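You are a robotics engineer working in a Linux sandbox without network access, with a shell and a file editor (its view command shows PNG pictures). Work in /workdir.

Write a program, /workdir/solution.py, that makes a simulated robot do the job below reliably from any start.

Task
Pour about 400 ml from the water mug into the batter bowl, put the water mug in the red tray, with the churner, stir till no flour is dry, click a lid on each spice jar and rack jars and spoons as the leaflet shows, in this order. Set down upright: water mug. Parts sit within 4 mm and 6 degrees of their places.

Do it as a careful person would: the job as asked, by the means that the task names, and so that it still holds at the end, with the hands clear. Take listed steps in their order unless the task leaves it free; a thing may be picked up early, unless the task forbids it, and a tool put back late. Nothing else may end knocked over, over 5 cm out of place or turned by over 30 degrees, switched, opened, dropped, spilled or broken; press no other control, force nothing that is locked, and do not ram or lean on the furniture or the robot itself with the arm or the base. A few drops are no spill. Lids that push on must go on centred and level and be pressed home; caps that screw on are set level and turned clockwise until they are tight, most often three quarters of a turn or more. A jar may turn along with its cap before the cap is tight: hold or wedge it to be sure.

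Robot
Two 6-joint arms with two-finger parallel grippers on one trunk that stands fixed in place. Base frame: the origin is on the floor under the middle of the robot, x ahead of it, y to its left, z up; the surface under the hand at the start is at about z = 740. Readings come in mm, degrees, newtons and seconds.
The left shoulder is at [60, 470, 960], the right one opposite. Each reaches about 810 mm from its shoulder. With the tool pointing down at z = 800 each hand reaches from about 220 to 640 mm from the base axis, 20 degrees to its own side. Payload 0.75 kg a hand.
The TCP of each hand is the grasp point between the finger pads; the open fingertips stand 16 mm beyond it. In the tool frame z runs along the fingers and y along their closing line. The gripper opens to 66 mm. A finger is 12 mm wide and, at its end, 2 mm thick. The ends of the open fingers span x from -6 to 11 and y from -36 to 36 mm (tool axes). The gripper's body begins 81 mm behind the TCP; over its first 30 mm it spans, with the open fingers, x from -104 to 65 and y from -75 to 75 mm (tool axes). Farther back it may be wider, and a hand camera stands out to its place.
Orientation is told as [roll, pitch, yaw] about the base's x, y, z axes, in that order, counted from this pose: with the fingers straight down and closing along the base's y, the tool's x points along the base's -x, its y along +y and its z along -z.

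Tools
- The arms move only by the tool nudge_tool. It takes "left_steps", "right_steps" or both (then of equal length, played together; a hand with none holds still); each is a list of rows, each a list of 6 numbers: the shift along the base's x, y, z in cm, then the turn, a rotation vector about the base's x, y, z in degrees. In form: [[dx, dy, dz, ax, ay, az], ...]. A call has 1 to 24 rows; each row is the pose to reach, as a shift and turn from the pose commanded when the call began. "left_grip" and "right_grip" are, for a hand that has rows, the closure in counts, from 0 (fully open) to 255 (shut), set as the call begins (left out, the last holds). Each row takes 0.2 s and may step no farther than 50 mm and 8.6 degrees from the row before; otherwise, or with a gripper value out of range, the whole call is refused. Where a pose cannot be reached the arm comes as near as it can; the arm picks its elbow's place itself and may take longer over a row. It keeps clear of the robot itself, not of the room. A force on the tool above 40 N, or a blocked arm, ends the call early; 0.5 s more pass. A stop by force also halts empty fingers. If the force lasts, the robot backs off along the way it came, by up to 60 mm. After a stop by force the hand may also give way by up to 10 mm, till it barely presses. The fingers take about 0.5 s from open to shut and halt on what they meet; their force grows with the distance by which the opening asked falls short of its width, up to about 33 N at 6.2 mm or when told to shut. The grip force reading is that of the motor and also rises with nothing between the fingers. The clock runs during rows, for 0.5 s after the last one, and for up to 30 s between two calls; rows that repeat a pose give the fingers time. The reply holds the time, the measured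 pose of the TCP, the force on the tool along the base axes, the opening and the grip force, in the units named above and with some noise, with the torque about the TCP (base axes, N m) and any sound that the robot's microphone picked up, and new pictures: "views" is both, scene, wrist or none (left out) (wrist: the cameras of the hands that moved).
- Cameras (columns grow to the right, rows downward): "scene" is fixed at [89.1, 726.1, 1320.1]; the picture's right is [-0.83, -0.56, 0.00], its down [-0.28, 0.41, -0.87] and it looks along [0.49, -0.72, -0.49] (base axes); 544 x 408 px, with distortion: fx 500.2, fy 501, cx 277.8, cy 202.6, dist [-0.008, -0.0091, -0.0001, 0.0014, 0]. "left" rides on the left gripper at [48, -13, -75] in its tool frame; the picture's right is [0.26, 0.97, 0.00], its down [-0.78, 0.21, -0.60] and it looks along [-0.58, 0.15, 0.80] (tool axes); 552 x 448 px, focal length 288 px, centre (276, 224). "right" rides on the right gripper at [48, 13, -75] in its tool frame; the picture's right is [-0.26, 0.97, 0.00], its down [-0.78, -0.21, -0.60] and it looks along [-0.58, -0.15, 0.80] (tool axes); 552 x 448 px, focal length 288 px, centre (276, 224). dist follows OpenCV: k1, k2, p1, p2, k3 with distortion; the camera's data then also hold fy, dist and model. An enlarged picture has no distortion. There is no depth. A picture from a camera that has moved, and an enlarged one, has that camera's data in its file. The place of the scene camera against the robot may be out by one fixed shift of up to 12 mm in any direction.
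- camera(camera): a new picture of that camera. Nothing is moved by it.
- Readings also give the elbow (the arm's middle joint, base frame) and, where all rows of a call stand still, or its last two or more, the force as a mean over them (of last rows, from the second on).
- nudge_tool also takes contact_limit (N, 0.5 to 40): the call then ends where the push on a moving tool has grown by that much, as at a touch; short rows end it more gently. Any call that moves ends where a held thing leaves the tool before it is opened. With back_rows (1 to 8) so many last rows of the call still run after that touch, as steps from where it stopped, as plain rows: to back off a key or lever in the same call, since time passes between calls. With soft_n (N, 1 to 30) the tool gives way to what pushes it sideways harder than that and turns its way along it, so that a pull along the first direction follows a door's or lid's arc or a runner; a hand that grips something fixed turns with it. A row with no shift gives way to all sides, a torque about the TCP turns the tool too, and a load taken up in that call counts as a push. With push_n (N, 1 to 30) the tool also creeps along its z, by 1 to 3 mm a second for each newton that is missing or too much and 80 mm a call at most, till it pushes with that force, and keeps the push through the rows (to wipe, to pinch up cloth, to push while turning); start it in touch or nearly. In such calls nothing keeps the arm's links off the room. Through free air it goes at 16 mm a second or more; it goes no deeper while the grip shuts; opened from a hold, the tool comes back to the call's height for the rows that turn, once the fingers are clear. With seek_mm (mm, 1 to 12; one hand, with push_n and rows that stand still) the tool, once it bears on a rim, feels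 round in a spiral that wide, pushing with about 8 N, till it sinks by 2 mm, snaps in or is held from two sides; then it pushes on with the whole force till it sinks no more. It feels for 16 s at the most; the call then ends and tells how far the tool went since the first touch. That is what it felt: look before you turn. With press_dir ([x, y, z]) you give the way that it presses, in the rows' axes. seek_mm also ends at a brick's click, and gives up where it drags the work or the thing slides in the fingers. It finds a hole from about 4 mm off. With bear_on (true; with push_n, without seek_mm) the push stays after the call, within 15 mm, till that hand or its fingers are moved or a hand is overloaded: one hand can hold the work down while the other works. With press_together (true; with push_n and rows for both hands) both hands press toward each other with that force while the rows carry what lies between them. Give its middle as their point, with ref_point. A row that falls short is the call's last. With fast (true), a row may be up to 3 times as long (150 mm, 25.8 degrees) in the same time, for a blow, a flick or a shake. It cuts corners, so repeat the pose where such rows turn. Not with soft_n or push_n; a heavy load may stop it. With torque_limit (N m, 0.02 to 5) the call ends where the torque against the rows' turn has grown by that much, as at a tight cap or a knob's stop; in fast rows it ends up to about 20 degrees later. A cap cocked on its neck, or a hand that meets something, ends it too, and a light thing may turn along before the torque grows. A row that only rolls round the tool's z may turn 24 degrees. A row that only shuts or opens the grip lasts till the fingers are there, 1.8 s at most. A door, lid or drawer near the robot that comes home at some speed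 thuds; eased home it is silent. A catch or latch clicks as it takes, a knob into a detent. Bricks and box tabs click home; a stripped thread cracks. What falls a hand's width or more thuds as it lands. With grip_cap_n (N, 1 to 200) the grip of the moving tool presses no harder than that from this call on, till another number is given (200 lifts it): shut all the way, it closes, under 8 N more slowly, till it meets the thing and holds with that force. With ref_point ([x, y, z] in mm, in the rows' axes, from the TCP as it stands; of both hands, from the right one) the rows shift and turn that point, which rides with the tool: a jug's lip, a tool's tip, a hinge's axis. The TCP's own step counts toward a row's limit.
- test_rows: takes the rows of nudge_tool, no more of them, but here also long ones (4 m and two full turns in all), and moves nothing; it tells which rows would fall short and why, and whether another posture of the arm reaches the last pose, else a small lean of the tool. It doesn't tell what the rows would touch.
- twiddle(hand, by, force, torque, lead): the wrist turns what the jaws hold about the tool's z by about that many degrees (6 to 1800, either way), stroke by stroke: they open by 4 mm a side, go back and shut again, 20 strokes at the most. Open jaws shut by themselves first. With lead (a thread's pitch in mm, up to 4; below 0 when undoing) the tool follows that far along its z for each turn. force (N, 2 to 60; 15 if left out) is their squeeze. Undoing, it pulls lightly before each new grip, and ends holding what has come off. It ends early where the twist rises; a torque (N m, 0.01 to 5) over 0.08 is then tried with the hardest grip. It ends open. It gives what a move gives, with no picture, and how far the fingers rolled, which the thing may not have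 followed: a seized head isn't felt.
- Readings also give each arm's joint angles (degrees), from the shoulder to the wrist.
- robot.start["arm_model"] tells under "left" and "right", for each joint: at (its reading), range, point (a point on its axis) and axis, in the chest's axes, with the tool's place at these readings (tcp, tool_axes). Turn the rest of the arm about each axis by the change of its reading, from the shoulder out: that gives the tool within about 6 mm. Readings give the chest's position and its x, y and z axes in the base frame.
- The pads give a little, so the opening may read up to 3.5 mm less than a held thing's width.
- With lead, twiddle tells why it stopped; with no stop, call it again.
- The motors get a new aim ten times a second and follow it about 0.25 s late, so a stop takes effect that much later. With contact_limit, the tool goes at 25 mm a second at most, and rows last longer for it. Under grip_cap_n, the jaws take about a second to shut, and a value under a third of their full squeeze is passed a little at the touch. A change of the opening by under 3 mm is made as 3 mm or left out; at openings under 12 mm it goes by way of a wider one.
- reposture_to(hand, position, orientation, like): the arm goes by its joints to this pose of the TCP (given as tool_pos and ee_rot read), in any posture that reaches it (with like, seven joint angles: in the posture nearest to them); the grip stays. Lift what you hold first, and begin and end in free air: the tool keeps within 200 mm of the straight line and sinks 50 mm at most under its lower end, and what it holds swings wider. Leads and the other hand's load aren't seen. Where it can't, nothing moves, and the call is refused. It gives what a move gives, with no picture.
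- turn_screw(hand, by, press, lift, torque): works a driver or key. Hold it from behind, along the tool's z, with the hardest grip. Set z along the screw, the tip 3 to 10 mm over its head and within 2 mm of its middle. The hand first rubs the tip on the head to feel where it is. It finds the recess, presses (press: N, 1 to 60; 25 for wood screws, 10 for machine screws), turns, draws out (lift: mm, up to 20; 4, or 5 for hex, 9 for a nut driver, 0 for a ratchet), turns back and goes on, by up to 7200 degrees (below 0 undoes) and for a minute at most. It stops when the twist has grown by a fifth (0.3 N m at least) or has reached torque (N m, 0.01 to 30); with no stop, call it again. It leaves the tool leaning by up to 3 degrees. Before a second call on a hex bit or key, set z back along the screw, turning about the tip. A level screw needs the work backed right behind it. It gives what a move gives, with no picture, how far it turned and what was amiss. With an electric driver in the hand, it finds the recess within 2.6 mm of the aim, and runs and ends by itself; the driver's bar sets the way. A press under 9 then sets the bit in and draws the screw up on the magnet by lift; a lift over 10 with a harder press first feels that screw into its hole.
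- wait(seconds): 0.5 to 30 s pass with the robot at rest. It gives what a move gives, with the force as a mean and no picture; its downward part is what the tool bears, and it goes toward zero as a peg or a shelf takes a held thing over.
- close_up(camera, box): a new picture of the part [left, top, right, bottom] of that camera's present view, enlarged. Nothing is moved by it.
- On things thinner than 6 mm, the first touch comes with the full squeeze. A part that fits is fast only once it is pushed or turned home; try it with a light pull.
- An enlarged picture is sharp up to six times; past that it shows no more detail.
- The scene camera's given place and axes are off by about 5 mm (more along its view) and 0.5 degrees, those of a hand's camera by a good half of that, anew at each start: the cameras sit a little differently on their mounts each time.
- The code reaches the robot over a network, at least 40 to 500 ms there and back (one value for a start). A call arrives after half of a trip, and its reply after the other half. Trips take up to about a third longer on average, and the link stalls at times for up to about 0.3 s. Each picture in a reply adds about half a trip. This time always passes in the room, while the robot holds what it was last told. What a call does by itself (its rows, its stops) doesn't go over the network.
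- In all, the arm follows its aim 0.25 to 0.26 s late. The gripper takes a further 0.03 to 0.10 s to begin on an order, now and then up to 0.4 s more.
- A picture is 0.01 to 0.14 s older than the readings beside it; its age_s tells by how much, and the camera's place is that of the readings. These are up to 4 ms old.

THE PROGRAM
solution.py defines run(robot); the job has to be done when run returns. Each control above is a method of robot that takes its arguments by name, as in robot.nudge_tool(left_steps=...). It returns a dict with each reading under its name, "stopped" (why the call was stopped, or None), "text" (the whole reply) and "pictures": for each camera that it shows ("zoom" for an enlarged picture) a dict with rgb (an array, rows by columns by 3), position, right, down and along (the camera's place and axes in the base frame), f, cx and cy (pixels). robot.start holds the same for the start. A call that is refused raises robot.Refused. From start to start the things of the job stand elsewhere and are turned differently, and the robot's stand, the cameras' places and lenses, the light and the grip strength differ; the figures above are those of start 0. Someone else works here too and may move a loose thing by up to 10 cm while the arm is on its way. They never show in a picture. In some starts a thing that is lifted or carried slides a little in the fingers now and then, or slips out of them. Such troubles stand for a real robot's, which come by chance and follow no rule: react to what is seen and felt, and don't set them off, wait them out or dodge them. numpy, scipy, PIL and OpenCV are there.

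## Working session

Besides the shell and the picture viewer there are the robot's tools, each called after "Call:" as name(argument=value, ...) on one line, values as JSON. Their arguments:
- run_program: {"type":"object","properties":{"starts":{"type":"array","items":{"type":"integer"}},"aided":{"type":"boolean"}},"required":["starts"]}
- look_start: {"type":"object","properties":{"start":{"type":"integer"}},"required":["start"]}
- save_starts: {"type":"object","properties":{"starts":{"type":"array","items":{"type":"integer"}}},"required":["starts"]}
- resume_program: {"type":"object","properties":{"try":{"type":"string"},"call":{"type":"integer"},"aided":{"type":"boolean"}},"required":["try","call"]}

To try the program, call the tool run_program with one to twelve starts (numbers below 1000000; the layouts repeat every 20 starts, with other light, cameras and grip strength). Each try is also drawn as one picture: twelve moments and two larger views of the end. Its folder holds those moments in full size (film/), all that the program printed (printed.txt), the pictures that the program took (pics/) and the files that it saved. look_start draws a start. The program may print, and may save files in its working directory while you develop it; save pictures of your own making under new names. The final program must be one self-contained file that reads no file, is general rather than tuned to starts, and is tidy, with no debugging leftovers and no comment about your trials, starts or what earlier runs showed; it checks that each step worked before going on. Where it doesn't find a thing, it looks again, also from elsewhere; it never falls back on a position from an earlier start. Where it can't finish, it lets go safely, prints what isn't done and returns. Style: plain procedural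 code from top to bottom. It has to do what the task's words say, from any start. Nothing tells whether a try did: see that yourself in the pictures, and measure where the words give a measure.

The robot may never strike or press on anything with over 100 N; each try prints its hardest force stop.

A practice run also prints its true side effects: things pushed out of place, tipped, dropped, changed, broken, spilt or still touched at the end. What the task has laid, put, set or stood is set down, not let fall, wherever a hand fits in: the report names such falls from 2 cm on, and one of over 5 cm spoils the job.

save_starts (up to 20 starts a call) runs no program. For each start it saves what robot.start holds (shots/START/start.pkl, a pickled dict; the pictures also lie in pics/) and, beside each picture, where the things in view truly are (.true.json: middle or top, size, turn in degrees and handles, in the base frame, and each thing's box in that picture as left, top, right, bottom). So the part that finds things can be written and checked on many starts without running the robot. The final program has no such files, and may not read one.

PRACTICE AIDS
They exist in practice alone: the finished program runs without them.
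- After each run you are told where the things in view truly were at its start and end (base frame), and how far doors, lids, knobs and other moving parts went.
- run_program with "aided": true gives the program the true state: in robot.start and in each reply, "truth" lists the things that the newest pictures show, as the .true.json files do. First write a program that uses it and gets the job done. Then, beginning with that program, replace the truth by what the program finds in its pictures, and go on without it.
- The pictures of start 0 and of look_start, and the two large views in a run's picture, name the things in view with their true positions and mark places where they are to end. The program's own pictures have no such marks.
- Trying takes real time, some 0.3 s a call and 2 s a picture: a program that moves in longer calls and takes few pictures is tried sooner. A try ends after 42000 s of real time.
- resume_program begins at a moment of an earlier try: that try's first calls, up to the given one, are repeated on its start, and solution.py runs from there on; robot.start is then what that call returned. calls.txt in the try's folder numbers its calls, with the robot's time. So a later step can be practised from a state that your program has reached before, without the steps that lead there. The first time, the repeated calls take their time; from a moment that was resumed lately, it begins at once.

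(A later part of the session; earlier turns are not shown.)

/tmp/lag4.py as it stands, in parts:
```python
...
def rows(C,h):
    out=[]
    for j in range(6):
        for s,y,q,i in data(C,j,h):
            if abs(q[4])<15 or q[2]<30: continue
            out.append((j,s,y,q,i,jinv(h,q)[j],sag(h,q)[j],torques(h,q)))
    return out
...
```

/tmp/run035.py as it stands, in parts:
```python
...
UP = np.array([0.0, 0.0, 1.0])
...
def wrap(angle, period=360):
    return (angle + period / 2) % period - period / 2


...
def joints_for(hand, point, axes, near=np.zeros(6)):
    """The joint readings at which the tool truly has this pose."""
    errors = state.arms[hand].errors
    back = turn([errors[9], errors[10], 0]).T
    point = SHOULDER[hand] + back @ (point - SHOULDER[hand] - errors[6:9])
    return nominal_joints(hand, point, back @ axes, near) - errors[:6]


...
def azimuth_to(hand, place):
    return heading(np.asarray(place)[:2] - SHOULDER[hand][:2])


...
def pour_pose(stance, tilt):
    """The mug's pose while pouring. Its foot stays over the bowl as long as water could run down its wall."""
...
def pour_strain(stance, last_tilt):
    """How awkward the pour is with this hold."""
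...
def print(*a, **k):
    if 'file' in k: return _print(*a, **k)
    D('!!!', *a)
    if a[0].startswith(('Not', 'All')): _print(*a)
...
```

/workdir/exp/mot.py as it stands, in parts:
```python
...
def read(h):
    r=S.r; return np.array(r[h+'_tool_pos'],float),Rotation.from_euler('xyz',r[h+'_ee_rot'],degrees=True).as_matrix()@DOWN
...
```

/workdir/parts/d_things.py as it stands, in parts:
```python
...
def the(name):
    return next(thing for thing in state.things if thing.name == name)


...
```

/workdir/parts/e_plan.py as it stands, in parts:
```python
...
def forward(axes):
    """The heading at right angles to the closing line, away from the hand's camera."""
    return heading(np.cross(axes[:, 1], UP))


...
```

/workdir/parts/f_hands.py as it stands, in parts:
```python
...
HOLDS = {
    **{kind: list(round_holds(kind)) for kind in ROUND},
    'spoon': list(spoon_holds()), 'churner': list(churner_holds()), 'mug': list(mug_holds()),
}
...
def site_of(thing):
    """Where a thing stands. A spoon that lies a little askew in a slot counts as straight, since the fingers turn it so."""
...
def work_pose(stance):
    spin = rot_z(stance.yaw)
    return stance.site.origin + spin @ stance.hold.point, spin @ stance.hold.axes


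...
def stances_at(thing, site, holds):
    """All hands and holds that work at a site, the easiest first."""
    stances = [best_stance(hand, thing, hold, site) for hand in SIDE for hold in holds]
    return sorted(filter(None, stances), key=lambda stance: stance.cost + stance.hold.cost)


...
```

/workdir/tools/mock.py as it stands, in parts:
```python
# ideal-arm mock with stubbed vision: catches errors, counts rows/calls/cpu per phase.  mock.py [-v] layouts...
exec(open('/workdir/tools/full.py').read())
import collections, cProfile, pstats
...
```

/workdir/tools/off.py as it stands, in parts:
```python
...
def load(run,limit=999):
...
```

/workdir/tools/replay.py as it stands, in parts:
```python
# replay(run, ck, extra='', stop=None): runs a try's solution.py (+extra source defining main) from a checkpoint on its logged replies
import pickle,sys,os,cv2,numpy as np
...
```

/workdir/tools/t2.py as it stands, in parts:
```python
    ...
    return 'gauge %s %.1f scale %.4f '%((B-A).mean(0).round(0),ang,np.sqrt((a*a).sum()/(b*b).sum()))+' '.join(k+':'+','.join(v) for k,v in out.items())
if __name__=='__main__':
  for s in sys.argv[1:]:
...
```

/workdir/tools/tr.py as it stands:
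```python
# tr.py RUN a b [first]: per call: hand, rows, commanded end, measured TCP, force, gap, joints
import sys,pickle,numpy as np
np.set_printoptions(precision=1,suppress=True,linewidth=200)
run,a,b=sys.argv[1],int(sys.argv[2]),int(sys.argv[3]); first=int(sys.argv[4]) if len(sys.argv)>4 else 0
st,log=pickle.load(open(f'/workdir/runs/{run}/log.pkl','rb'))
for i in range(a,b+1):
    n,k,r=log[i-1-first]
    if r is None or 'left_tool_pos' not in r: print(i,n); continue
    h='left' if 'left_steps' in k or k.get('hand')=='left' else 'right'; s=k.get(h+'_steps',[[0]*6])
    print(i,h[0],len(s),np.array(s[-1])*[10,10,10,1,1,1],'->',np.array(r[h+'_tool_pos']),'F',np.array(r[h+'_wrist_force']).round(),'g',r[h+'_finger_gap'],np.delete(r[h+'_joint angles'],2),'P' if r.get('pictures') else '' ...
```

```bash
cd /workdir; sed -n '/===== pour/,/^\[6[0-9]\]/p' runs/035_start242/dbg.txt | cut -c1-200 | head -36; python tools/tr.py 035_start242 32 54 | cut -c1-170; echo; sed -n '/===== pour/,/^\[5[0-9]\]/p' runs/035_start244/dbg.txt | cut -c1-170 | head -24; python tools/tr.py 035_start244 33 43 | cut -c1-170; echo; grep -n "lid 6\|FIND" runs/035_start259/dbg.txt | cut -c1-170 | head -50; cat runs/035_start259/printed.txt | tail -3; grep '!!!' runs/035_start259/dbg.txt | cut -c1-140 | sed -n 1,9p
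```

```text
[25] ===== pour the water sim 67.4 cpu 38.7 wall 4.3
[26]   sight mug match 1.00 shown 0.94 [1.1 0.4 0.1] [0.  0.  0.6] d 293.8
[26]   seen True mug [497.5 295.6] -175.1 jump 1.2 
[27]   level 104.0 0.174 450.1
[28]   sight mug match 0.85 shown 0.98 [-0.   0.1  0.3] [0.  0.  0.2] d 294.1
[28]   seen True mug [497.6 295.6] -175.6 jump 0.2 
[29]   level 103.5 0.206 447.8
[29] WATER 448.9
[29] GRIP mug l tilt50 sw11 c0.5 r471
[30]   sight mug match 0.96 shown 0.92 [0.8 0.1 0.1] [ 0.   0.  -1.2] d 279.2
[30]   seen True mug [497.1 295.2] -176.8 jump 0.6 
[33]   sight mug match 0.83 shown 0.59 [ 1.9 -1.8 -0.1] [ 0.  0. -0.] d 184.7
[36]   settle [ 0.2 -1.5 -0.3] 2 [ 0.3 -0.9  1.2]
[37]   settle [ 0.2 -0.7  1.2] 0 [ 0.2 -0.7  1.2]
[38]   gap 7.7 off [2.7 2.8 1.4] [ 2.1 -1.1 -0.3]
[41]   rim 5.6 [5. 1. 0.]
[41]   seen True bowl [637.5  58.5] 0.0 jump 5.1 
[41] TIP 448.9 48.9 81.7 nearer 0 side 1 sim 124.3
[43] TEXT left hand out of reach, approached as far as the arm can: row 5 (row 5: the arm can't take that pose from this posture; short by 10.0 mm and 2.0 degrees)
[44] TEXT left hand out of reach, approached as far as the arm can: row 1 (row 1: the arm can't take that pose from this posture; short by 38.0 mm and 8.0 degrees)
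[45] TEXT left hand out of reach, approached as far as the arm can: row 21 (row 21: joint 6 at its end (1 is at the shoulder); short by 8.0 mm and 1.0 degrees)
[50] TEXT left hand out of reach, approached as far as the arm can: row 12 (row 12: joint 4 at its end (1 is at the shoulder); short by 4.0 mm and 2.0 degrees)
[53] TEXT stopped in row 3 (left hand): the force on the tool passed its limit at 40 N (the readings are from after the stop); the commanded pose is now the measured one
[53] !!! While trying to pour the water: the left arm was stopped: stopped in row 3 (left hand): the force on the tool passed its limit at 40 N (the readings are from after the stop); the commanded po
[54] PUT mug l tilt50 sw10 c0.5 r470
[58] TEXT stopped in row 6 (left hand): the force on the tool passed its limit at 40 N (the readings are from after the stop); the commanded pose is now the measured one
[58] !!! While trying to pour the water: the left arm was stopped: stopped in row 6 (left hand): the force on the tool passed its limit at 40 N (the readings are from after the stop); the commanded po
[59] PUT mug l tilt50 sw10 c0.5 r470
[63] TEXT stopped in row 7 (left hand): the force on the tool passed its limit at 40 N (the readings are from after the stop); the commanded pose is now the measured one
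32 l 1 [0 0 0 0 0 0] -> [508.5 316.8 919.9] F [ 5. -2. -2.] g 30.0 [ 19.4   7.6 125.   22.6  -3.6 -13.8]  
33 l 4 [ -4.4  16.4 -46.4   3.8   3.3   3.2] -> [505.3 335.4 881.4] F [ 1. -0.  2.] g 30.0 [ 19.   11.9 127.   37.4  -8.4 -28.9] P 
34 l 3 [ -0.9  -0.6 -24.4   0.3   0.1   0. ] -> [504.3 335.5 857.1] F [ 1. -0.  3.] g 30.0 [ 19.1  15.8 127.9  24.8 -12.6 -16. ]  
35 l 2 [ 8.7 -1.4 17.7 -0.8 -2.   0.2] -> [505.9 335.  858.8] F [-0. -1. -5.] g 30.0 [ 19.2  15.7 127.3  27.7 -11.9 -18.9]  
36 l 2 [-5.7  3.4 -5.7  0.3  0.6  0.2] -> [504.5 336.2 858.5] F [ 5. -1. -4.] g 30.0 [ 19.2  15.6 127.9  26.5 -12.7 -17.7]  
37 l 2 [ 0.  0.  0. -0.  0.  0.] -> [504.4 336.3 858.5] F [ 5. -2. -4.] g 30.0 [ 19.2  15.6 127.9  26.6 -12.7 -17.7]  
38 l 3 [ 0.  0.  0. -0.  0.  0.] -> [503.8 335.  860.2] F [ 2. -1. -0.] g 7.7 [ 19.3  15.3 128.   26.6 -12.5 -17.3]  
39 l 8 [ 3.1 -4.5 42.9 -1.3 -0.9 -0.4] -> [499.9 333.3 886.1] F [ 2. -3. -8.] g 4.3 [ 19.3  10.5 127.2  46.8  -6.4 -38.4]  
40 r 10 [158.  439.8  -2.6   6.3 -24.6  42.5] -> [ 494.1  -61.2 1043.1] F [-8. -8. -3.] g 66.0 [44.6 34.8 45.  -3.9 76.3  1.9] P 
41 close_up
42 r 11 [-164.8 -444.1    2.5   -9.1   24.2  -42.6] -> [ 332.5 -504.4 1050. ] F [6. 0. 2.] g 66.0 [ -5.1 -15.7 108.6  -2.8  87.5  -5.2]  
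43 l 11 [ 0.9 10.2 46.9  2.4 -0.6  1.7] -> [495.3 319.3 901.1] F [ 0. -4. -8.] g 4.3 [ 19.1   8.2 126.   37.2  -0.3 -30.3]  
44 l 8 [-2.3 -5.6  2.  -0.7  0.8 -6.6] -> [495.5 318.9 901.6] F [ 0. -2. -8.] g 4.3 [ 19.1   8.1 125.9  37.   -0.1 -30.2]  
45 l 24 [ 193.  -159.3   62.    -1.2   -1.1   -8.5] -> [673.6 181.9 947.5] F [-12.   6.  -5.] g 4.7 [  23.5   40.    63.7 -167.9  -28.9  174.1]  
46 l 1 [0. 0. 0. 0. 0. 0.] -> [673.7 181.7 947.5] F [-12.   6.  -6.] g 4.7 [  23.5   40.1   63.6 -168.   -29.   174.1]  
47 l 2 [ 0.  -5.1 -2.2  0.2  0.3 -0.5] -> [674.  177.7 945.3] F [-12.   7.  -6.] g 4.6 [  23.7   40.8   62.4 -168.1  -29.7  174.1]  
48 l 24 [ 50.8  26.1  80.6 -11.4 -31.7   9.3] -> [725.6 189.3 971.1] F [ 10.  -3. -16.] g 5.0 [ 23.4  44.2  68.9  10.9 -10.4  -5. ]  
49 l 3 [ 4.1 14.6 -5.3  1.4  2.3  4.2] -> [728.9 203.3 964. ] F [ 10.  -3. -16.] g 5.0 [ 23.3  44.2  68.5  39.8  -9.  -33.3]  
50 l 20 [-54.5 -39.3 -72.   10.1  29.4 -18.6] -> [697.3 205.3 911.6] F [ 10.  -4. -15.] g 4.4 [  23.1   44.2   64.1  174.8  -21.6 -168.9]  
51 l 24 [ 13.  -49.1  54.5 -18.  -22.1  -9.6] -> [716.9 149.  965.9] F [ 16.  -9. -17.] g 4.4 [ 23.4  47.2  65.5 -41.1 -14.8  49.8]  
52 l 2 [-3.9 -2.4 -4.5  1.4  1.9 -1.3] -> [712.5 146.5 957. ] F [ 17. -10. -18.] g 4.4 [ 23.4  47.1  65.5 -53.3 -13.9  61.4]  
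53 l 15 [ -7.5  56.1 -45.   17.   19.9  11.3] -> [709.5 149.  946.5] F [-0.  0. -3.] g 4.4 [ 23.2  47.   66.1 -61.7 -13.   68.5]  STOP
54 l 10 [  7.7   5.4 113.4  -2.2  -6.5   2.3] -> [723.4 150.  974.8] F [ 16.  -6. -23.] g 4.3 [ 23.2  47.2  59.9 -87.5  -9.6  94.9]  

[25] ===== pour the water sim 65.1 cpu 38.4 wall 4.4
[26]   sight mug match 1.00 shown 0.92 [-0.7 -0.4 -0.3] [0.  0.  1.2] d 288.3
[26]   seen True mug [490.7 338.7] -172.5 jump 0.8 
[27]   level 103.0 0.230 445.5
[28]   sight mug match 0.91 shown 0.90 [ 0.2 -0.1  0. ] [0.  0.  2.9] d 287.9
[28]   seen True mug [490.3 338.8] -169.6 jump 0.4 
[29]   level 103.5 0.255 447.8
[29] WATER 446.6
[29] GRIP mug l tilt26 sw2 c0.0 r449
[30]   sight mug match 0.98 shown 0.84 [ 0.1  0.1 -0.1] [-0.  0.  0.] d 330.9
[30]   seen True mug [490.2 338.7] -169.6 jump 0.2 
[31]   sight mug match 0.92 shown 0.51 [ 0.3 -0.6 -0.1] [ 0.  0. -0.] d 211.8
[32]   settle [0.7 0.4 0.5] 0 [0.7 0.4 0.5]
[33]   settle [ 0.   0.4 -0.2] 0 [ 0.   0.4 -0.2]
[34]   gap 4.5 off [ 1.7  0.7 -0.5] [0.2 1.6 6.6]
[37]   rim 6.1 [2. 1. 0.]
[37]   seen True bowl [559.5 106. ] 0.0 jump 2.2 
[37] TIP 446.6 46.6 82.0 nearer 0 side 1 sim 115.9
[41] TEXT stopped in row 8 (left hand): the held thing left the tool; the commanded pose is now the measured one
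[41] !!! While trying to pour the water: the left arm was stopped: stopped in row 8 (left hand): the held thing left the tool; the commanded pose is now the measured one.
[45] FIND 3 []
[46]   sight mug match 0.95 shown 0.90 [-0.1  0.1  0. ] [0.  0.  0.9] d 289.6
[46]   seen True mug [539.2 358.7] 177.7 jump 0.1 
[47]   level 100.5 0.260 434.0
33 l 2 [ 0.  0.  0. -0. -0. -0.] -> [491.9 378.  859.9] F [2. 0. 4.] g 30.1 [ 11.8  14.2 116.2   1.2  25.5  -3.8]  
34 l 3 [ 0.  0.  0.  0.  0. -0.] -> [492.3 377.1 860. ] F [0. 2. 7.] g 4.5 [ 11.8  14.2 116.2   1.5  25.2  -3.8]  
35 l 8 [ 5.7 -0.5 50.  -0.4 -1.9  0.4] -> [489.  377.9 886.6] F [  2.   0. -11.] g 3.8 [ 11.9  11.  114.1   1.2  32.   -4.1]  
36 r 11 [ 97.5 473.1  -3.6  11.  -21.9  49.7] -> [ 436.   -27.9 1044.5] F [-5. -7. -3.] g 65.9 [49.1 30.4 52.2  1.5 73.9 -1.2] P 
37 close_up
38 r 11 [ -98.4 -469.5    3.6  -11.2   22.4  -47.8] -> [ 337.8 -494.6 1051.7] F [ 4. -1.  1.] g 65.9 [ -5.5 -14.9 107.5   0.7  87.8  -7.1]  
39 l 9 [-2.2  1.4 46.6  0.4  0.5 -0. ] -> [490.1 378.9 931.5] F [  1.  -0. -12.] g 3.8 [ 11.9   7.  109.5   0.1  41.2  -3.3]  
40 l 7 [-3.6 -0.1 -2.4 -0.3  0.1  2.8] -> [489.5 378.3 934.5] F [ 9. -1. -7.] g 3.8 [ 12.6   6.3 110.   -1.9  40.7   1.9]  
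41 l 21 [ 130.1 -156.1   59.    -0.3   -2.   -11.4] -> [550.1 332.  964.1] F [-1. -0. -1.] g 0.0 [16.3 15.8 90.9 -1.9 48.8  2.2]  STOP
42 l 1 [0 0 0 0 0 0] -> [549.9 332.1 964. ] F [ 0.  1. -1.] g 0.0 [16.3 15.8 90.9 -1.9 48.9  2.2]  
43 l 8 [-41.7 -83.2  60.6  -3.8  27.   61.3] -> [ 508.3  251.  1027.2] F [-11.   5.  -4.] g 65.9 [ 26.6  35.2  44.2  -1.4 105.7  72.5] P 

57:[87] ===== bring lid 6 near sim 209.8 cpu 43.6 wall 28.2
58:[87] GRIP lid 6 r tilt20 sw0 c2.1 r657
59:[89]   sight lid 6 match 0.97 shown 1.00 [ 1.5 -0.5 -0.1] [ 0. -0.  0.] d 150.1
60:[89]   seen True lid 6 [ 717.6 -504.5] -18.4 jump 1.7 
63:[91] PUT lid 6 r tilt20 sw0 c0.0 r558
68:[100]   sight lid 6 match 0.47 shown 1.00 [-0.4 -0.9  1.3] [ 0.  -0.   3.7] d 186.0
69:[100]   seen False lid 6 [ 607.1 -589.9] -12.6 jump 0.0 
70:[101]   sight lid 6 match 0.50 shown 1.00 [-1.8 -1.   1.1] [ 0.  -0.  -0.9] d 253.4
71:[101]   seen False lid 6 [ 607.1 -589.9] -12.6 jump 0.0 
72:[101] !!! While trying to bring lid 6 near: the lid 6 is not where it was.
73:[105] FIND 3 []
90:[122] FIND 3 []
199:[219] GRIP lid 6 r tilt0 sw0 c0.0 r559
200:[220]   sight lid 6 match 0.37 shown 1.00 [-0.3  0.3  1.5] [-0.  -0.   2.3] d 150.5
201:[220]   seen False lid 6 [ 606.7 -590.7] -0.7 jump 0.0 
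202:[220] !!! While trying to close the mustard jar: the lid 6 is not where it was.
203:[224] FIND 3 []
204:[224] GRIP lid 6 r tilt0 sw0 c0.0 r559
205:[225]   sight lid 6 match 0.53 shown 1.00 [-1.1  0.4  1.4] [-0.  -0.  -0.1] d 148.6
206:[225]   seen False lid 6 [ 606.6 -590.7] 1.5 jump 0.0 
207:[225] !!! While trying to close the mustard jar: the lid 6 is not where it was.
208:[229] FIND 3 []
209:[229] GRIP lid 6 r tilt0 sw0 c0.0 r559
210:[230]   sight lid 6 match 0.37 shown 1.00 [-0.8  0.6  1.5] [-0.  -0.   2.1] d 148.4
211:[230]   seen False lid 6 [ 606.6 -590.7] 2.9 jump 0.0 
212:[230] !!! While trying to close the mustard jar: the lid 6 is not where it was.
213:[234] FIND 3 []
214:[234] GRIP lid 6 r tilt0 sw0 c0.0 r559
215:[235]   sight lid 6 match 0.47 shown 1.00 [-0.9  0.6  1.6] [-0.  -0.  -0.7] d 148.8
216:[235]   seen False lid 6 [ 606.5 -590.7] 0.7 jump 0.0 
217:[235] !!! While trying to close the mustard jar: the lid 6 is not where it was.
218:[239] FIND 3 []
219:[239] GRIP lid 6 r tilt0 sw0 c0.0 r559
220:[240]   sight lid 6 match 0.43 shown 1.00 [-0.5  0.3  1.1] [-0.  -0.   0.1] d 150.0
221:[240]   seen False lid 6 [ 606.4 -590.8] -1.5 jump 0.0 
222:[240] !!! While trying to close the mustard jar: the lid 6 is not where it was.
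224:[244] FIND 3 []
328:[356] FIND 3 [('spoon 1', 'lost')]
329:[378] FIND 20 [('spoon 1', 'lost')]
330:[400] FIND 20 [('spoon 1', 'lost')]
Not done: close the mustard jar; rack the mustard jar; rack spoon 1.
[101] !!! While trying to bring lid 6 near: the lid 6 is not where it was.
[220] !!! While trying to close the mustard jar: the lid 6 is not where it was.
[225] !!! While trying to close the mustard jar: the lid 6 is not where it was.
[230] !!! While trying to close the mustard jar: the lid 6 is not where it was.
[235] !!! While trying to close the mustard jar: the lid 6 is not where it was.
[240] !!! While trying to close the mustard jar: the lid 6 is not where it was.
[284] !!! While trying to rack the mustard jar: the mustard jar is not closed.
[285] !!! While trying to rack the mustard jar: the mustard jar is not closed.
[286] !!! While trying to rack the mustard jar: the mustard jar is not closed.
```

View /workdir/runs/035_start242/film.png

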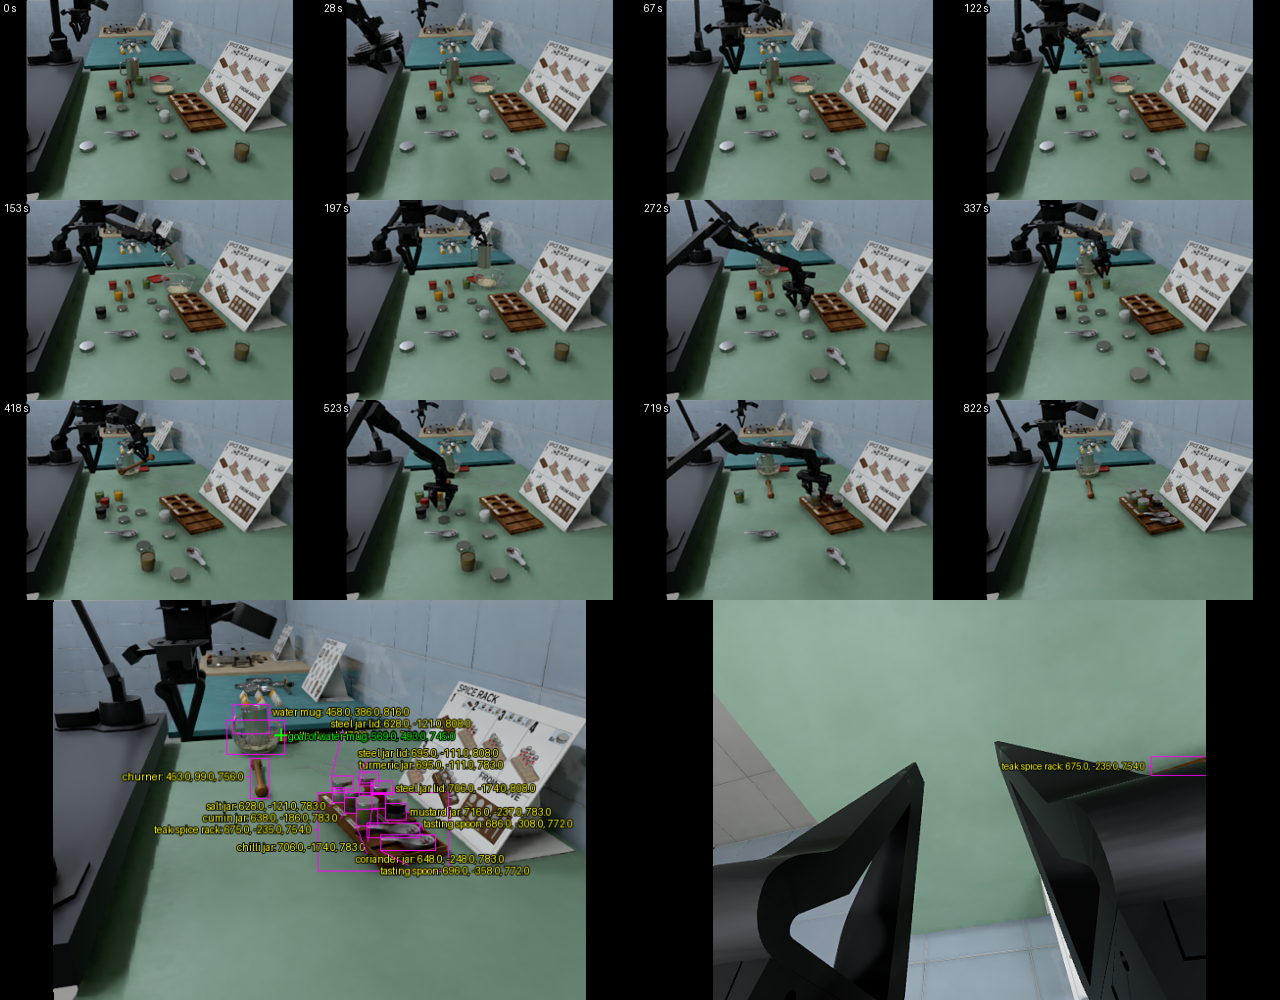

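View /workdir/runs/035_start259/film.png

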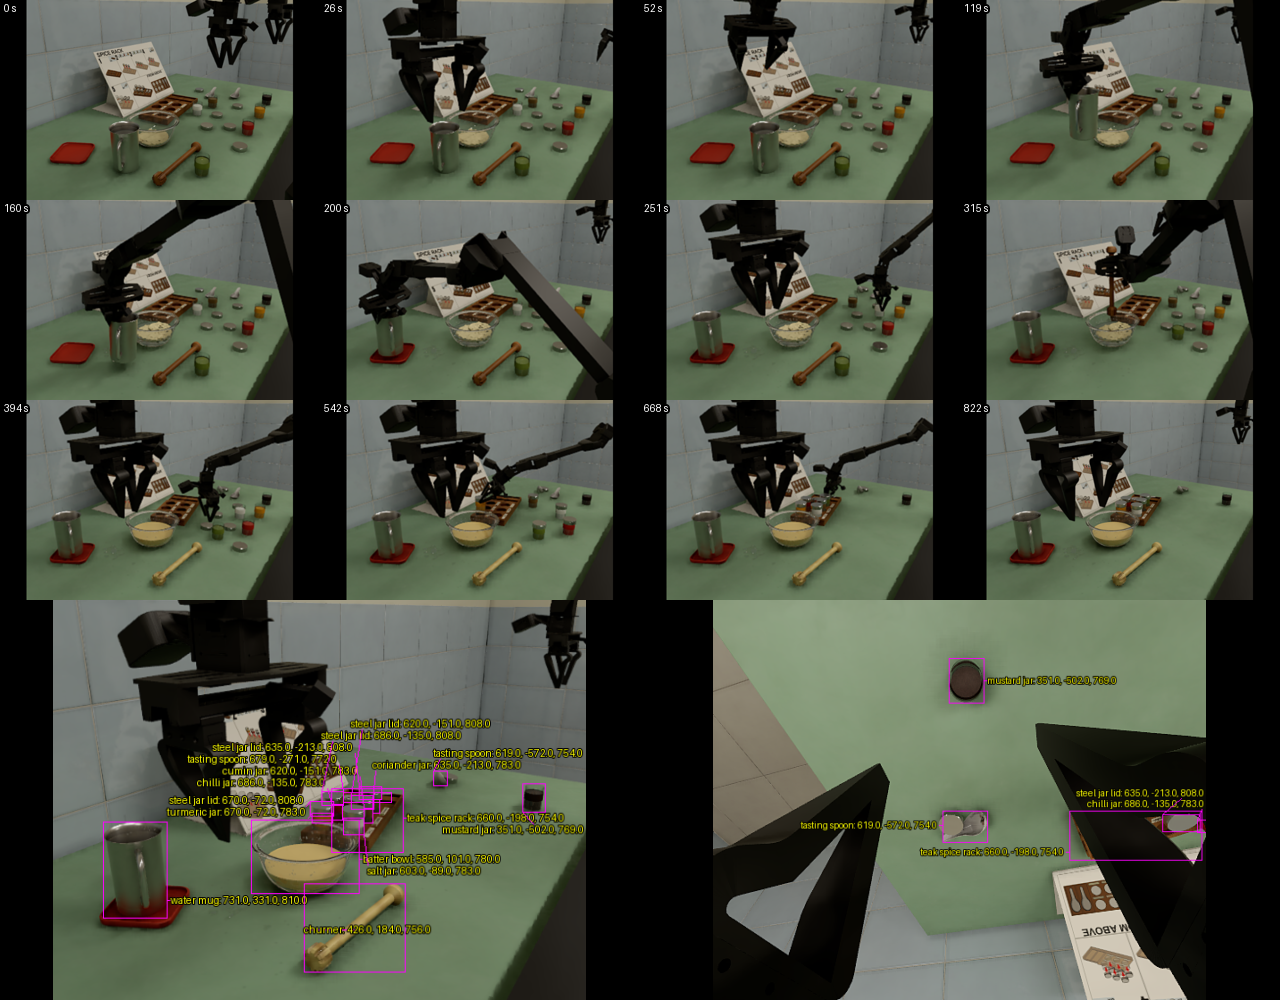

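```bash
cd /workdir; grep -n "^def measure" -A26 parts/*.py | cut -d- -f3- ; grep -n "^def as_expected" -A14 parts/*.py | cut -d- -f3-; grep -n "^def sight" -A42 parts/d_things.py | cut -d- -f2-; grep -n "^def strain" -A12 parts/*.py | cut -d- -f3-; grep -n "^def stances_at" -A28 parts/f_hands.py | cut -d- -f2-; grep -n "^def travel" -A38 parts/e_plan.py | cut -d- -f2-;  grep -n "^def inspect" -A22 parts/*.py | cut -d- -f3-; grep -n "^def pick_up" -A18 parts/f_hands.py | cut -d- -f2-
cat > /tmp/ms.py <<'E'
exec(open('/workdir/tools/full.py').read())
import pickle,glob,sys
for d in sorted(glob.glob('/workdir/runs/03[45]_*'))[int(sys.argv[1])::2]:
    line=[l for l in open(d+'/dbg.txt') if '===== pour' in l][0]; ck=int(line[1:line.index(']')])
    class U(pickle.Unpickler):
        def find_class(s,m,n): return globals()[n] if m in('solution','sol','__main__') else super().find_class(m,n)
    n,st=U(open(d+'/ck_%d.pkl'%ck,'rb')).load(); vars(state).update(st)
    mug=the('mug'); rows=[]
    for pick in stances_at(mug, site_of(mug), HOLDS['mug']):
        p,a=work_pose(pick); swerve=abs(wrap(forward(a)-azimuth_to(pick.hand,mug.origin)))
        if swerve<30:
            c=min((pick.cost+pick.hold.cost+swerve/10+nr/14+pour_strain(Record(**vars(pick),nearer=nr),88),nr) for nr in (0,12,24))
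            if c[0]<np.inf:
                s=Record(**vars(pick),nearer=c[1]); q=[joints_for(pick.hand,p+h*UP,a) for h in (0,40,80)]
                o,ax=pour_pose(s,0); qp=joints_for(pick.hand,o+ax@s.hold.point,ax@s.hold.axes)
                rows.append((round(c[0],1),pick.hand[0],int(np.degrees(np.arccos(-a[2,2]))+.5),int(swerve),c[1],[int(x[4]) for x in q],int(qp[4])))
    rows.sort(); print(d[-3:],*rows[:(7 if d[-3:]=='242' else 1)],sep='\n    ' if d[-3:]=='242' else ' ')
E
(python /tmp/ms.py 0 & python /tmp/ms.py 1; wait) 2>&1 | cut -c1-200; grep -n "lid 6" -A0 runs/035_start259/dbg.txt | sed -n 5,6p >/dev/null; python - <<'E'
import pickle,cv2,numpy as np
s,L=pickle.load(open('/workdir/runs/035_start259/log.pkl','rb'))
ims=[cv2.imdecode(L[n-1][2]['pictures']['right']['rgb'],1)[...,::-1] for n in (89,100,220)]
cv2.imwrite('/workdir/view/a.png',np.hstack(ims))
E
```

```text
parts/e_plan.py:245:def measure(view, target):
    """Refine a thing's place by a view. False if it does not show about where it was thought to be."""
    view.sightings = []
    if target.kind == 'bowl':
        clarity, place = match_rim([enlarge(view, at(target.origin, BOWL_HEIGHT), 115)], target.origin, 18, 1)
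        if clarity < 2.5:
            return False
        target.origin = place
    else:
        fits = [sight(view, target, (8, 8, 1, 0, 0, 5), reaches) for reaches in ((6, 4, 3), (20, 10, 5, 3))]
        fits = list(filter(convincing, fits)) or [fit for fit in fits if as_expected(fit)]
        fit = max(fits, key=lambda fit: fit.match, default=None)
        if not fit:
            return False
        jump = apart(fit.origin, target.origin)
        target.origin, target.axes = at(fit.origin, target.origin[2] - TABLE), fit.axes
        loosen(target, max(0.7, jump), 0.3 if jump < 2 else 3)
        view.sightings = [fit]
    for thing in known_things(target):
        if not thing.support:
            view.sightings += [fit for fit in sightings_of(thing, [view], 3) if apart(fit.origin, thing.origin) < 2.5]
    absorb([view])
    return True


def vantages(hand, target, point, axes):
    """Joint poses near a working pose from which a thing shows well, the best first."""

parts/e_plan.py:307:def measure_from(hand, target, poses):
    """Measure a thing from the first of these joint poses, and from the next if it does not show. Gives the view."""
    was = target.origin
    for q in islice(poses, 2):
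        travel(hand, q)
        view = take_view(hand)
        if measure(view, target):
            break
    else:
        lose(target)
    if apart(was, target.origin) > 15:
        raise Trouble('the %s has moved' % target.name)
    return view


def inspect(hand, target, point, axes):
    """Measure a thing from near a working pose."""
    return measure_from(hand, target, vantages(hand, target, point, axes))


def watch(hand, target):
    """Measure a thing from afar, out of the other hand's way."""
    def easiest(swerve):
        poses = [(distance / 150 + tilt / 15, eye_pose(hand, at(target.origin, 70), distance,
                                                       azimuth_to(hand, target.origin) + swerve, tilt))
                 for distance, tilt in product((380, 440, 500, 560), range(12, 50, 6))]
        return min(poses, key=lambda pose: pose[0] + strain(pose[1]) + 99 * (path_clearance(hand, [pose[1]]) < 30))[1]

parts/f_hands.py:217:def measure_load(view, spread):
    """Measure how a lid sits in the fingers, if its top shows."""
    arm = state.arms[view.hand]
    check_load(view.hand)
    if unit(to_local(arm.grasp, arm.mount[0]) - BULK[arm.load.kind][0][5] * UP)[2] > 0.21:
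        view.free = view.past_fingers
        fit = sight(view, posed(arm.load, *held_pose(view.hand)), spread, (20, 10, 5, 3), arm.pick.hold.point)
        if fit and fit.match > 0.6:
            note_grasp(view.hand, fit.origin, fit.axes)


def grip(thing, stance):
    """Look at a thing, go to it and shut the fingers on it. From steeply above, a round thing needs only the close look."""
    hand, hold, arm = stance.hand, stance.hold, state.arms[stance.hand]
    steep = thing.kind in ROUND and hold.axes[2, 2] < -0.93

    def pose(share):
        stance.site = site_of(thing)
        stance.yaw = stance.yaw if thing.kind in ROUND else stance.site.yaw
        point, axes = work_pose(stance)
        return point + share * rot_z(stance.yaw) @ hold.away, axes

    if steep or arm.gap < hold.opening - 5:
        set_gap(hand, hold.opening)
    if not steep:
        inspect(hand, thing, *pose(0))
        set_gap(hand, hold.opening)
parts/e_plan.py:240:def as_expected(fit):
    """The glass doubles the edge of a spice, so less of it need match if the jar is just where it should be."""
    return fit is not None and fit.thing.kind == 'jar' and fit.shown * fit.match > 0.4 and apart(fit.origin, fit.thing.origin) < 5


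def measure(view, target):
    """Refine a thing's place by a view. False if it does not show about where it was thought to be."""
    view.sightings = []
    if target.kind == 'bowl':
        clarity, place = match_rim([enlarge(view, at(target.origin, BOWL_HEIGHT), 115)], target.origin, 18, 1)
        if clarity < 2.5:
            return False
        target.origin = place
    else:
        fits = [sight(view, target, (8, 8, 1, 0, 0, 5), reaches) for reaches in ((6, 4, 3), (20, 10, 5, 3))]
276:def sight(view, thing, spread, reaches=(8, 4, 2.5), pivot=np.zeros(3)):
    """Fit a thing's outline to one view. It may shift (mm) along its axes and turn about a pivot by about `spread`."""
    fit = Record(origin=thing.origin, axes=thing.axes, thing=thing)
    change = np.zeros(6)
    prior = np.maximum(np.array(spread, float), 1e-3) ** -2
    for reach in reaches:
        pieces = outline(thing, to_local(fit, view.place))
        local = np.concatenate([piece[1] for piece in pieces])
        shown = in_sight(view, thing, to_world(fit, local))
        if shown.sum() < 10:
            return None
        traced = [trace(view, colour, to_world(fit, p), t @ fit.axes.T, o @ fit.axes.T, reach if colour else min(reach, 3))
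                  for colour, p, t, o in pieces]
        edges, normals, found = (np.concatenate(part) for part in zip(*traced))
        found &= shown
        for _ in range(3):
            misfit, slope = edge_misfit(view, to_world(fit, local), edges, normals)
            slope = slope @ fit.axes
            rows = np.c_[slope, np.radians(np.cross(local - pivot, slope))]
            weighted = rows.T * found / (1 + (3 * misfit / reach) ** 2)
            change = change - np.linalg.solve(weighted @ rows + np.diag(prior), weighted @ misfit + prior * change)
            fit.axes = thing.axes @ turn(change[3:])
            fit.origin = to_world(thing, pivot + change[:3]) - fit.axes @ pivot
    good = found & (abs(misfit) < 0.6 + 2 * EDGE_NOISE[thing.kind])
    fit.local, fit.edges, fit.normals = local[good], edges[good], normals[good]
    fit.shown, fit.match = shown.mean(), good.sum() / shown.sum()
    return fit


def convincing(fit):
    """The rack's labels repeat, so it has to match closely, but little of it need show."""
    match, share = {'rack': (0.85, 0.15), 'tray': (0.6, 0.3)}.get(fit and fit.thing.kind, (0.6, 0.45))
    return fit is not None and fit.match > match and fit.shown * fit.match > share


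def loosen(thing, shift, yaw):
    """Forget where a thing is to within this much."""
    index = 34 + 3 * thing.number + np.arange(3)
    state.spread[index, index] += np.array([shift, shift, yaw]) ** 2


def absorb(views):
    """Refine the arms' errors and the things' places by the sightings in these views."""
-
369:def sightings_of(thing, views, shift):
    fits = [sight(view, thing, (shift, shift, shift / 2, 0, 0, shift / 2)) for view in views
            if thing.kind != 'bowl' and unit(view.place - thing.origin)[2] > 0.5]
    return [fit for fit in fits if convincing(fit)]


def match_rim(views, origin, reach, step):
    """Search near a place for the faint rim of the glass bowl: how clearly it shows, and where the bowl stands."""
    shifts = np.arange(-reach, reach + 0.1, step)
    places = origin + np.stack(np.meshgrid(shifts, shifts, [0]), -1).reshape(-1, 1, 3)
    outs = np.array([direction(angle) for angle in range(0, 360, 3)])
    total, count = 0, 20
    for view in views:
        rings = [places + (BOWL_RIM + out) * outs + (BOWL_HEIGHT - 2) * UP for out in (-0.7, 1.3, 3, 5)]
        rim, edge, near, far = (sample(view.rgb, project(view, ring)) for ring in rings)
        shown = shows(view, rings[1])
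        total = total + ((np.minimum(length(rim - edge), 14) - np.minimum(length(near - far), 14)) * shown).sum(1)
        count = count + shown.sum(1)
    return (total / count).max(), places[(total / count).argmax(), 0]


def head_first(churner, views):
    """The churner's axes with x toward its head, the end that is fluted."""
    roughness = {}
    for end in (1, -1):
        patch = to_world(churner, [[(end * x, y, 26) for y in np.linspace(-9, 9, 19)] for x in (96, 100, 104)])
        looks = [sample(view.colour, project(view, patch))[..., 2].mean(0) for view in views
                 if shows(view, patch).all() and unit(view.place - patch[1, 9])[2] > 0.7]
        roughness[end] = np.mean([abs(np.diff(look[::2], 2)).mean() for look in looks] or [np.nan])
    return churner.axes @ rot_z(180 if roughness[-1] > roughness[1] else 0)


def handle_first(mug, views):
    """The mug's axes with x toward its handle: a bar that differs from what lies on both its sides."""
    yaws = np.arange(0, 360, 3)
    points = mug.origin + MUG_HANDLE[:, :1] * np.array([direction(yaw) for yaw in yaws])[:, None] + MUG_HANDLE[:, 1:] * UP
    total, count = np.zeros(len(yaws)), 12
    for view in views:
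        if unit(view.place - mug.origin)[2] > 0.5:
            aside = 10 * unit(np.cross(np.gradient(points, axis=1), points - view.place))
            bar, left, right = (sample(view.colour, project(view, points + k * aside)) * [3, 3, 1] for k in (0, 1, -1))
            to_left, to_right, between = np.minimum(length(np.array([bar - left, bar - right, left - right])), 0.6)
            shown = shows(view, points + aside) & shows(view, points - aside) & shows_past(view, mug, points)
parts/e_plan.py:119:def strain(q):
    """How awkward a posture is for fine work."""
    if not within_limits(q) or abs(q[3]) > 80:
        return np.inf
    return (q[3] / 45) ** 2 + (q[5] / 120) ** 2 + max(0, 48 - q[2]) / 7 + max(0, q[1] - 60) / 4 + max(0, 12 - abs(q[4])) / 3


# ----------------------------------------------------------------- looking

SURVEY = {  # reach, azimuth, height, tilt, roll
    'right': [(350, 25, 310, 20, 90), (330, 35, 230, -25, 60), (380, 20, 270, -25, 30), (410, 40, 230, -15, 15),
              (400, 35, 340, 5, 0), (330, 5, 320, -25, 0), (440, -5, 260, -5, -15), (270, 45, 250, 30, -45),
              (390, 45, 340, 10, -105), (480, 25, 250, 35, -135)],
123:def stances_at(thing, site, holds):
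    """All hands and holds that work at a site, the easiest first."""
    stances = [best_stance(hand, thing, hold, site) for hand in SIDE for hold in holds]
    return sorted(filter(None, stances), key=lambda stance: stance.cost + stance.hold.cost)


def best_move(thing, stances, site):
    """Of these stances, the one whose hold serves best at another site too: cost and both stances."""
    best = (np.inf, None, None)
    for stance in stances:
        cost = stance.cost + stance.hold.cost
        other = cost < best[0] and best_stance(stance.hand, thing, stance.hold, site, best[0] - cost)
        if other:
            best = (cost + other.cost, stance, other)
    return best


def free_sites(thing, hands, reserved=(), count=10):
    """Bare places for a thing that these hands reach with ease, off the reserved points, those near it first."""
    spots = table_grid(25).reshape(-1, 3)
    spots = spots[(spots[:, 0] > STAND_FRONT + 80) & (spots[:, 0] < 640) & (abs(spots[:, 1] + 90) < 520)]
    room = np.min([side_distance(other, spots) - 45 * (other.kind == 'rack') for other in known_things(thing)]
                  + [length((spots - point)[:, :2]) - 40 for point in reserved], axis=0)
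    room -= length(bulk_points(thing)[:, :2]).max()
    cost = length(spots - thing.origin) / 150 + np.maximum(0, 45 - room) / 12 + 99 * (room < 14)
    for hand in hands:
        reach = length((spots - SHOULDER[hand])[:, :2])
        cost += np.maximum(0, reach - 530) / 25 + np.maximum(0, 400 - reach) / 50
    chosen = []
76:def travel(hand, goal):
    """Queue the lowest way to a joint pose that keeps clear. The mug stays upright.

    The other arm makes way first, unless it is to be watched at the bowl.
    """
    arm, other, with_mug = state.arms[hand], OTHER[hand], carries(hand, 'mug')
    if SIDE[other] * tool_pose(other)[0][1] > -380 and not (carries(other, 'mug') or carries(other, 'churner')):
        park(other)
    finish(other)
    if arm.adrift:
        go_by_joints(hand, arm.q)
    margin = 30 if with_mug else 22
    end_margin = min(margin, path_clearance(hand, [arm.q, goal]) - 2)
    far = with_mug or apart(tool_pose(hand)[0], tool_pose(hand, goal)[0]) > 120

    def room(*corners):
        return path_clearance(hand, np.concatenate([np.linspace(a, b, 2 + int(abs(a - b).max() / 4))
                                                    for a, b in zip(corners, corners[1:])]))

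    ways = []
    for height in (0, 105, 130, 165, 200, 240, 275, 310)[far:]:
        tops = [raised(hand, q, height) for q in (arm.q, goal)]
        if with_mug:
            tops[1:1] = [joints_for(hand, point, squared(hand, point, axes))
                         for point, axes in (tool_pose(hand, q) for q in tops)]
        at_ends = min(room(arm.q, tops[0]), room(tops[-1], goal)) - end_margin
        ways.append((min(at_ends + 2, room(*tops) - (margin if height else end_margin)), tops + [goal]))
        if ways[-1][0] > 0:
            break
    corners = max(ways, key=lambda way: way[0])[1]
    for number, corner in enumerate(corners):
        if abs(corner - arm.q).max() > 0.7:
            pause(hand, CORNER_PAUSE if number and arm.way else 0)
            swing(hand, corner, BRISK if 0 < number < len(corners) - 1 else STEADY)


def park(hand):
    """Go up and aside, clear of the table's things and of the other arm."""
    swing(hand, raised(hand, state.arms[hand].q, 260))
parts/e_plan.py:322:def inspect(hand, target, point, axes):
    """Measure a thing from near a working pose."""
    return measure_from(hand, target, vantages(hand, target, point, axes))


def watch(hand, target):
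    """Measure a thing from afar, out of the other hand's way."""
    def easiest(swerve):
        poses = [(distance / 150 + tilt / 15, eye_pose(hand, at(target.origin, 70), distance,
                                                       azimuth_to(hand, target.origin) + swerve, tilt))
                 for distance, tilt in product((380, 440, 500, 560), range(12, 50, 6))]
        return min(poses, key=lambda pose: pose[0] + strain(pose[1]) + 99 * (path_clearance(hand, [pose[1]]) < 30))[1]

    measure_from(hand, target, map(easiest, (0, 18)))
272:def pick_up(thing, stance):
    grip(thing, stance)
    point, axes = tool_pose(stance.hand)
    slide(stance.hand, point + LIFT * UP, axes, STEADY if thing.kind in ROUND else GENTLE)


def fetch(thing, goal):
    """Take a thing so that it can go to a goal, setting it down on the way if need be. Gives the stance there."""
    for restage_cost in (RESTAGE_COST, 3 * RESTAGE_COST, np.inf):
        pick, put = plan_route(thing, goal, restage_cost)
        if not pick:
            raise Trouble('no hand can bring the %s to its place' % thing.name)
        pick_up(thing, pick)
        if put.site is goal:
            return put
        set_down(put)


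def hover(stance, origin):
223 (np.float64(3.2), 'l', 26, 2, 0, [25, 32, 40], 71)
226 (np.float64(9.0), 'l', 50, 10, 0, [-20, -11, -5], 34)
229 (np.float64(3.0), 'l', 26, 1, 0, [28, 35, 42], 71)
232 (np.float64(2.2), 'l', 20, 5, 0, [32, 39, 47], 77)
235 (np.float64(1.7), 'l', 20, 4, 0, [33, 40, 47], 73)
238 (np.float64(4.0), 'l', 31, 3, 0, [16, 24, 32], 66)
242
    (np.float64(9.3), 'l', 50, 10, 0, [-12, -6, 9], 40)
    (np.float64(11.4), 'l', 42, 10, 24, [16, 19, 24], 50)
    (np.float64(12.2), 'l', 42, 0, 24, [6, 11, 18], 50)
    (np.float64(12.3), 'l', 42, 20, 24, [25, 28, 32], 50)
    (np.float64(12.7), 'l', 42, 0, 24, [5, 11, 18], 51)
    (np.float64(13.0), 'l', 42, 20, 24, [17, 19, 24], 51)
    (np.float64(13.7), 'l', 42, 29, 24, [25, 28, 32], 50)
245 (np.float64(5.9), 'l', 36, 1, 24, [15, 21, 28], 56)
248 (np.float64(2.6), 'l', 26, 1, 0, [22, 29, 37], 66)
252 (np.float64(2.2), 'l', 20, 6, 0, [32, 39, 47], 76)
256 (np.float64(6.5), 'l', 36, 1, 24, [10, 18, 25], 57)
259 (np.float64(3.4), 'l', 26, 3, 12, [32, 38, 45], 67)
221 (np.float64(4.9), 'l', 31, 3, 12, [15, 22, 30], 62)
224 (np.float64(2.3), 'l', 20, 1, 12, [35, 42, 49], 76)
227 (np.float64(4.1), 'l', 31, 5, 0, [15, 23, 30], 64)
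230 (np.float64(3.1), 'l', 26, 1, 12, [29, 35, 42], 66)
233 (np.float64(2.4), 'l', 26, 2, 0, [23, 30, 37], 67)
237 (np.float64(3.2), 'l', 31, 0, 0, [16, 24, 32], 64)
240 (np.float64(6.8), 'l', 36, 2, 24, [21, 27, 33], 60)
244 (np.float64(2.3), 'l', 20, 1, 12, [34, 41, 48], 76)
247 (np.float64(4.1), 'l', 31, 4, 0, [16, 23, 31], 64)
251 (np.float64(2.5), 'l', 20, 4, 0, [33, 40, 47], 77)
254 (np.float64(8.1), 'l', 36, 2, 24, [17, 23, 30], 65)
257 (np.float64(3.2), 'l', 31, 0, 0, [16, 24, 32], 63)
```

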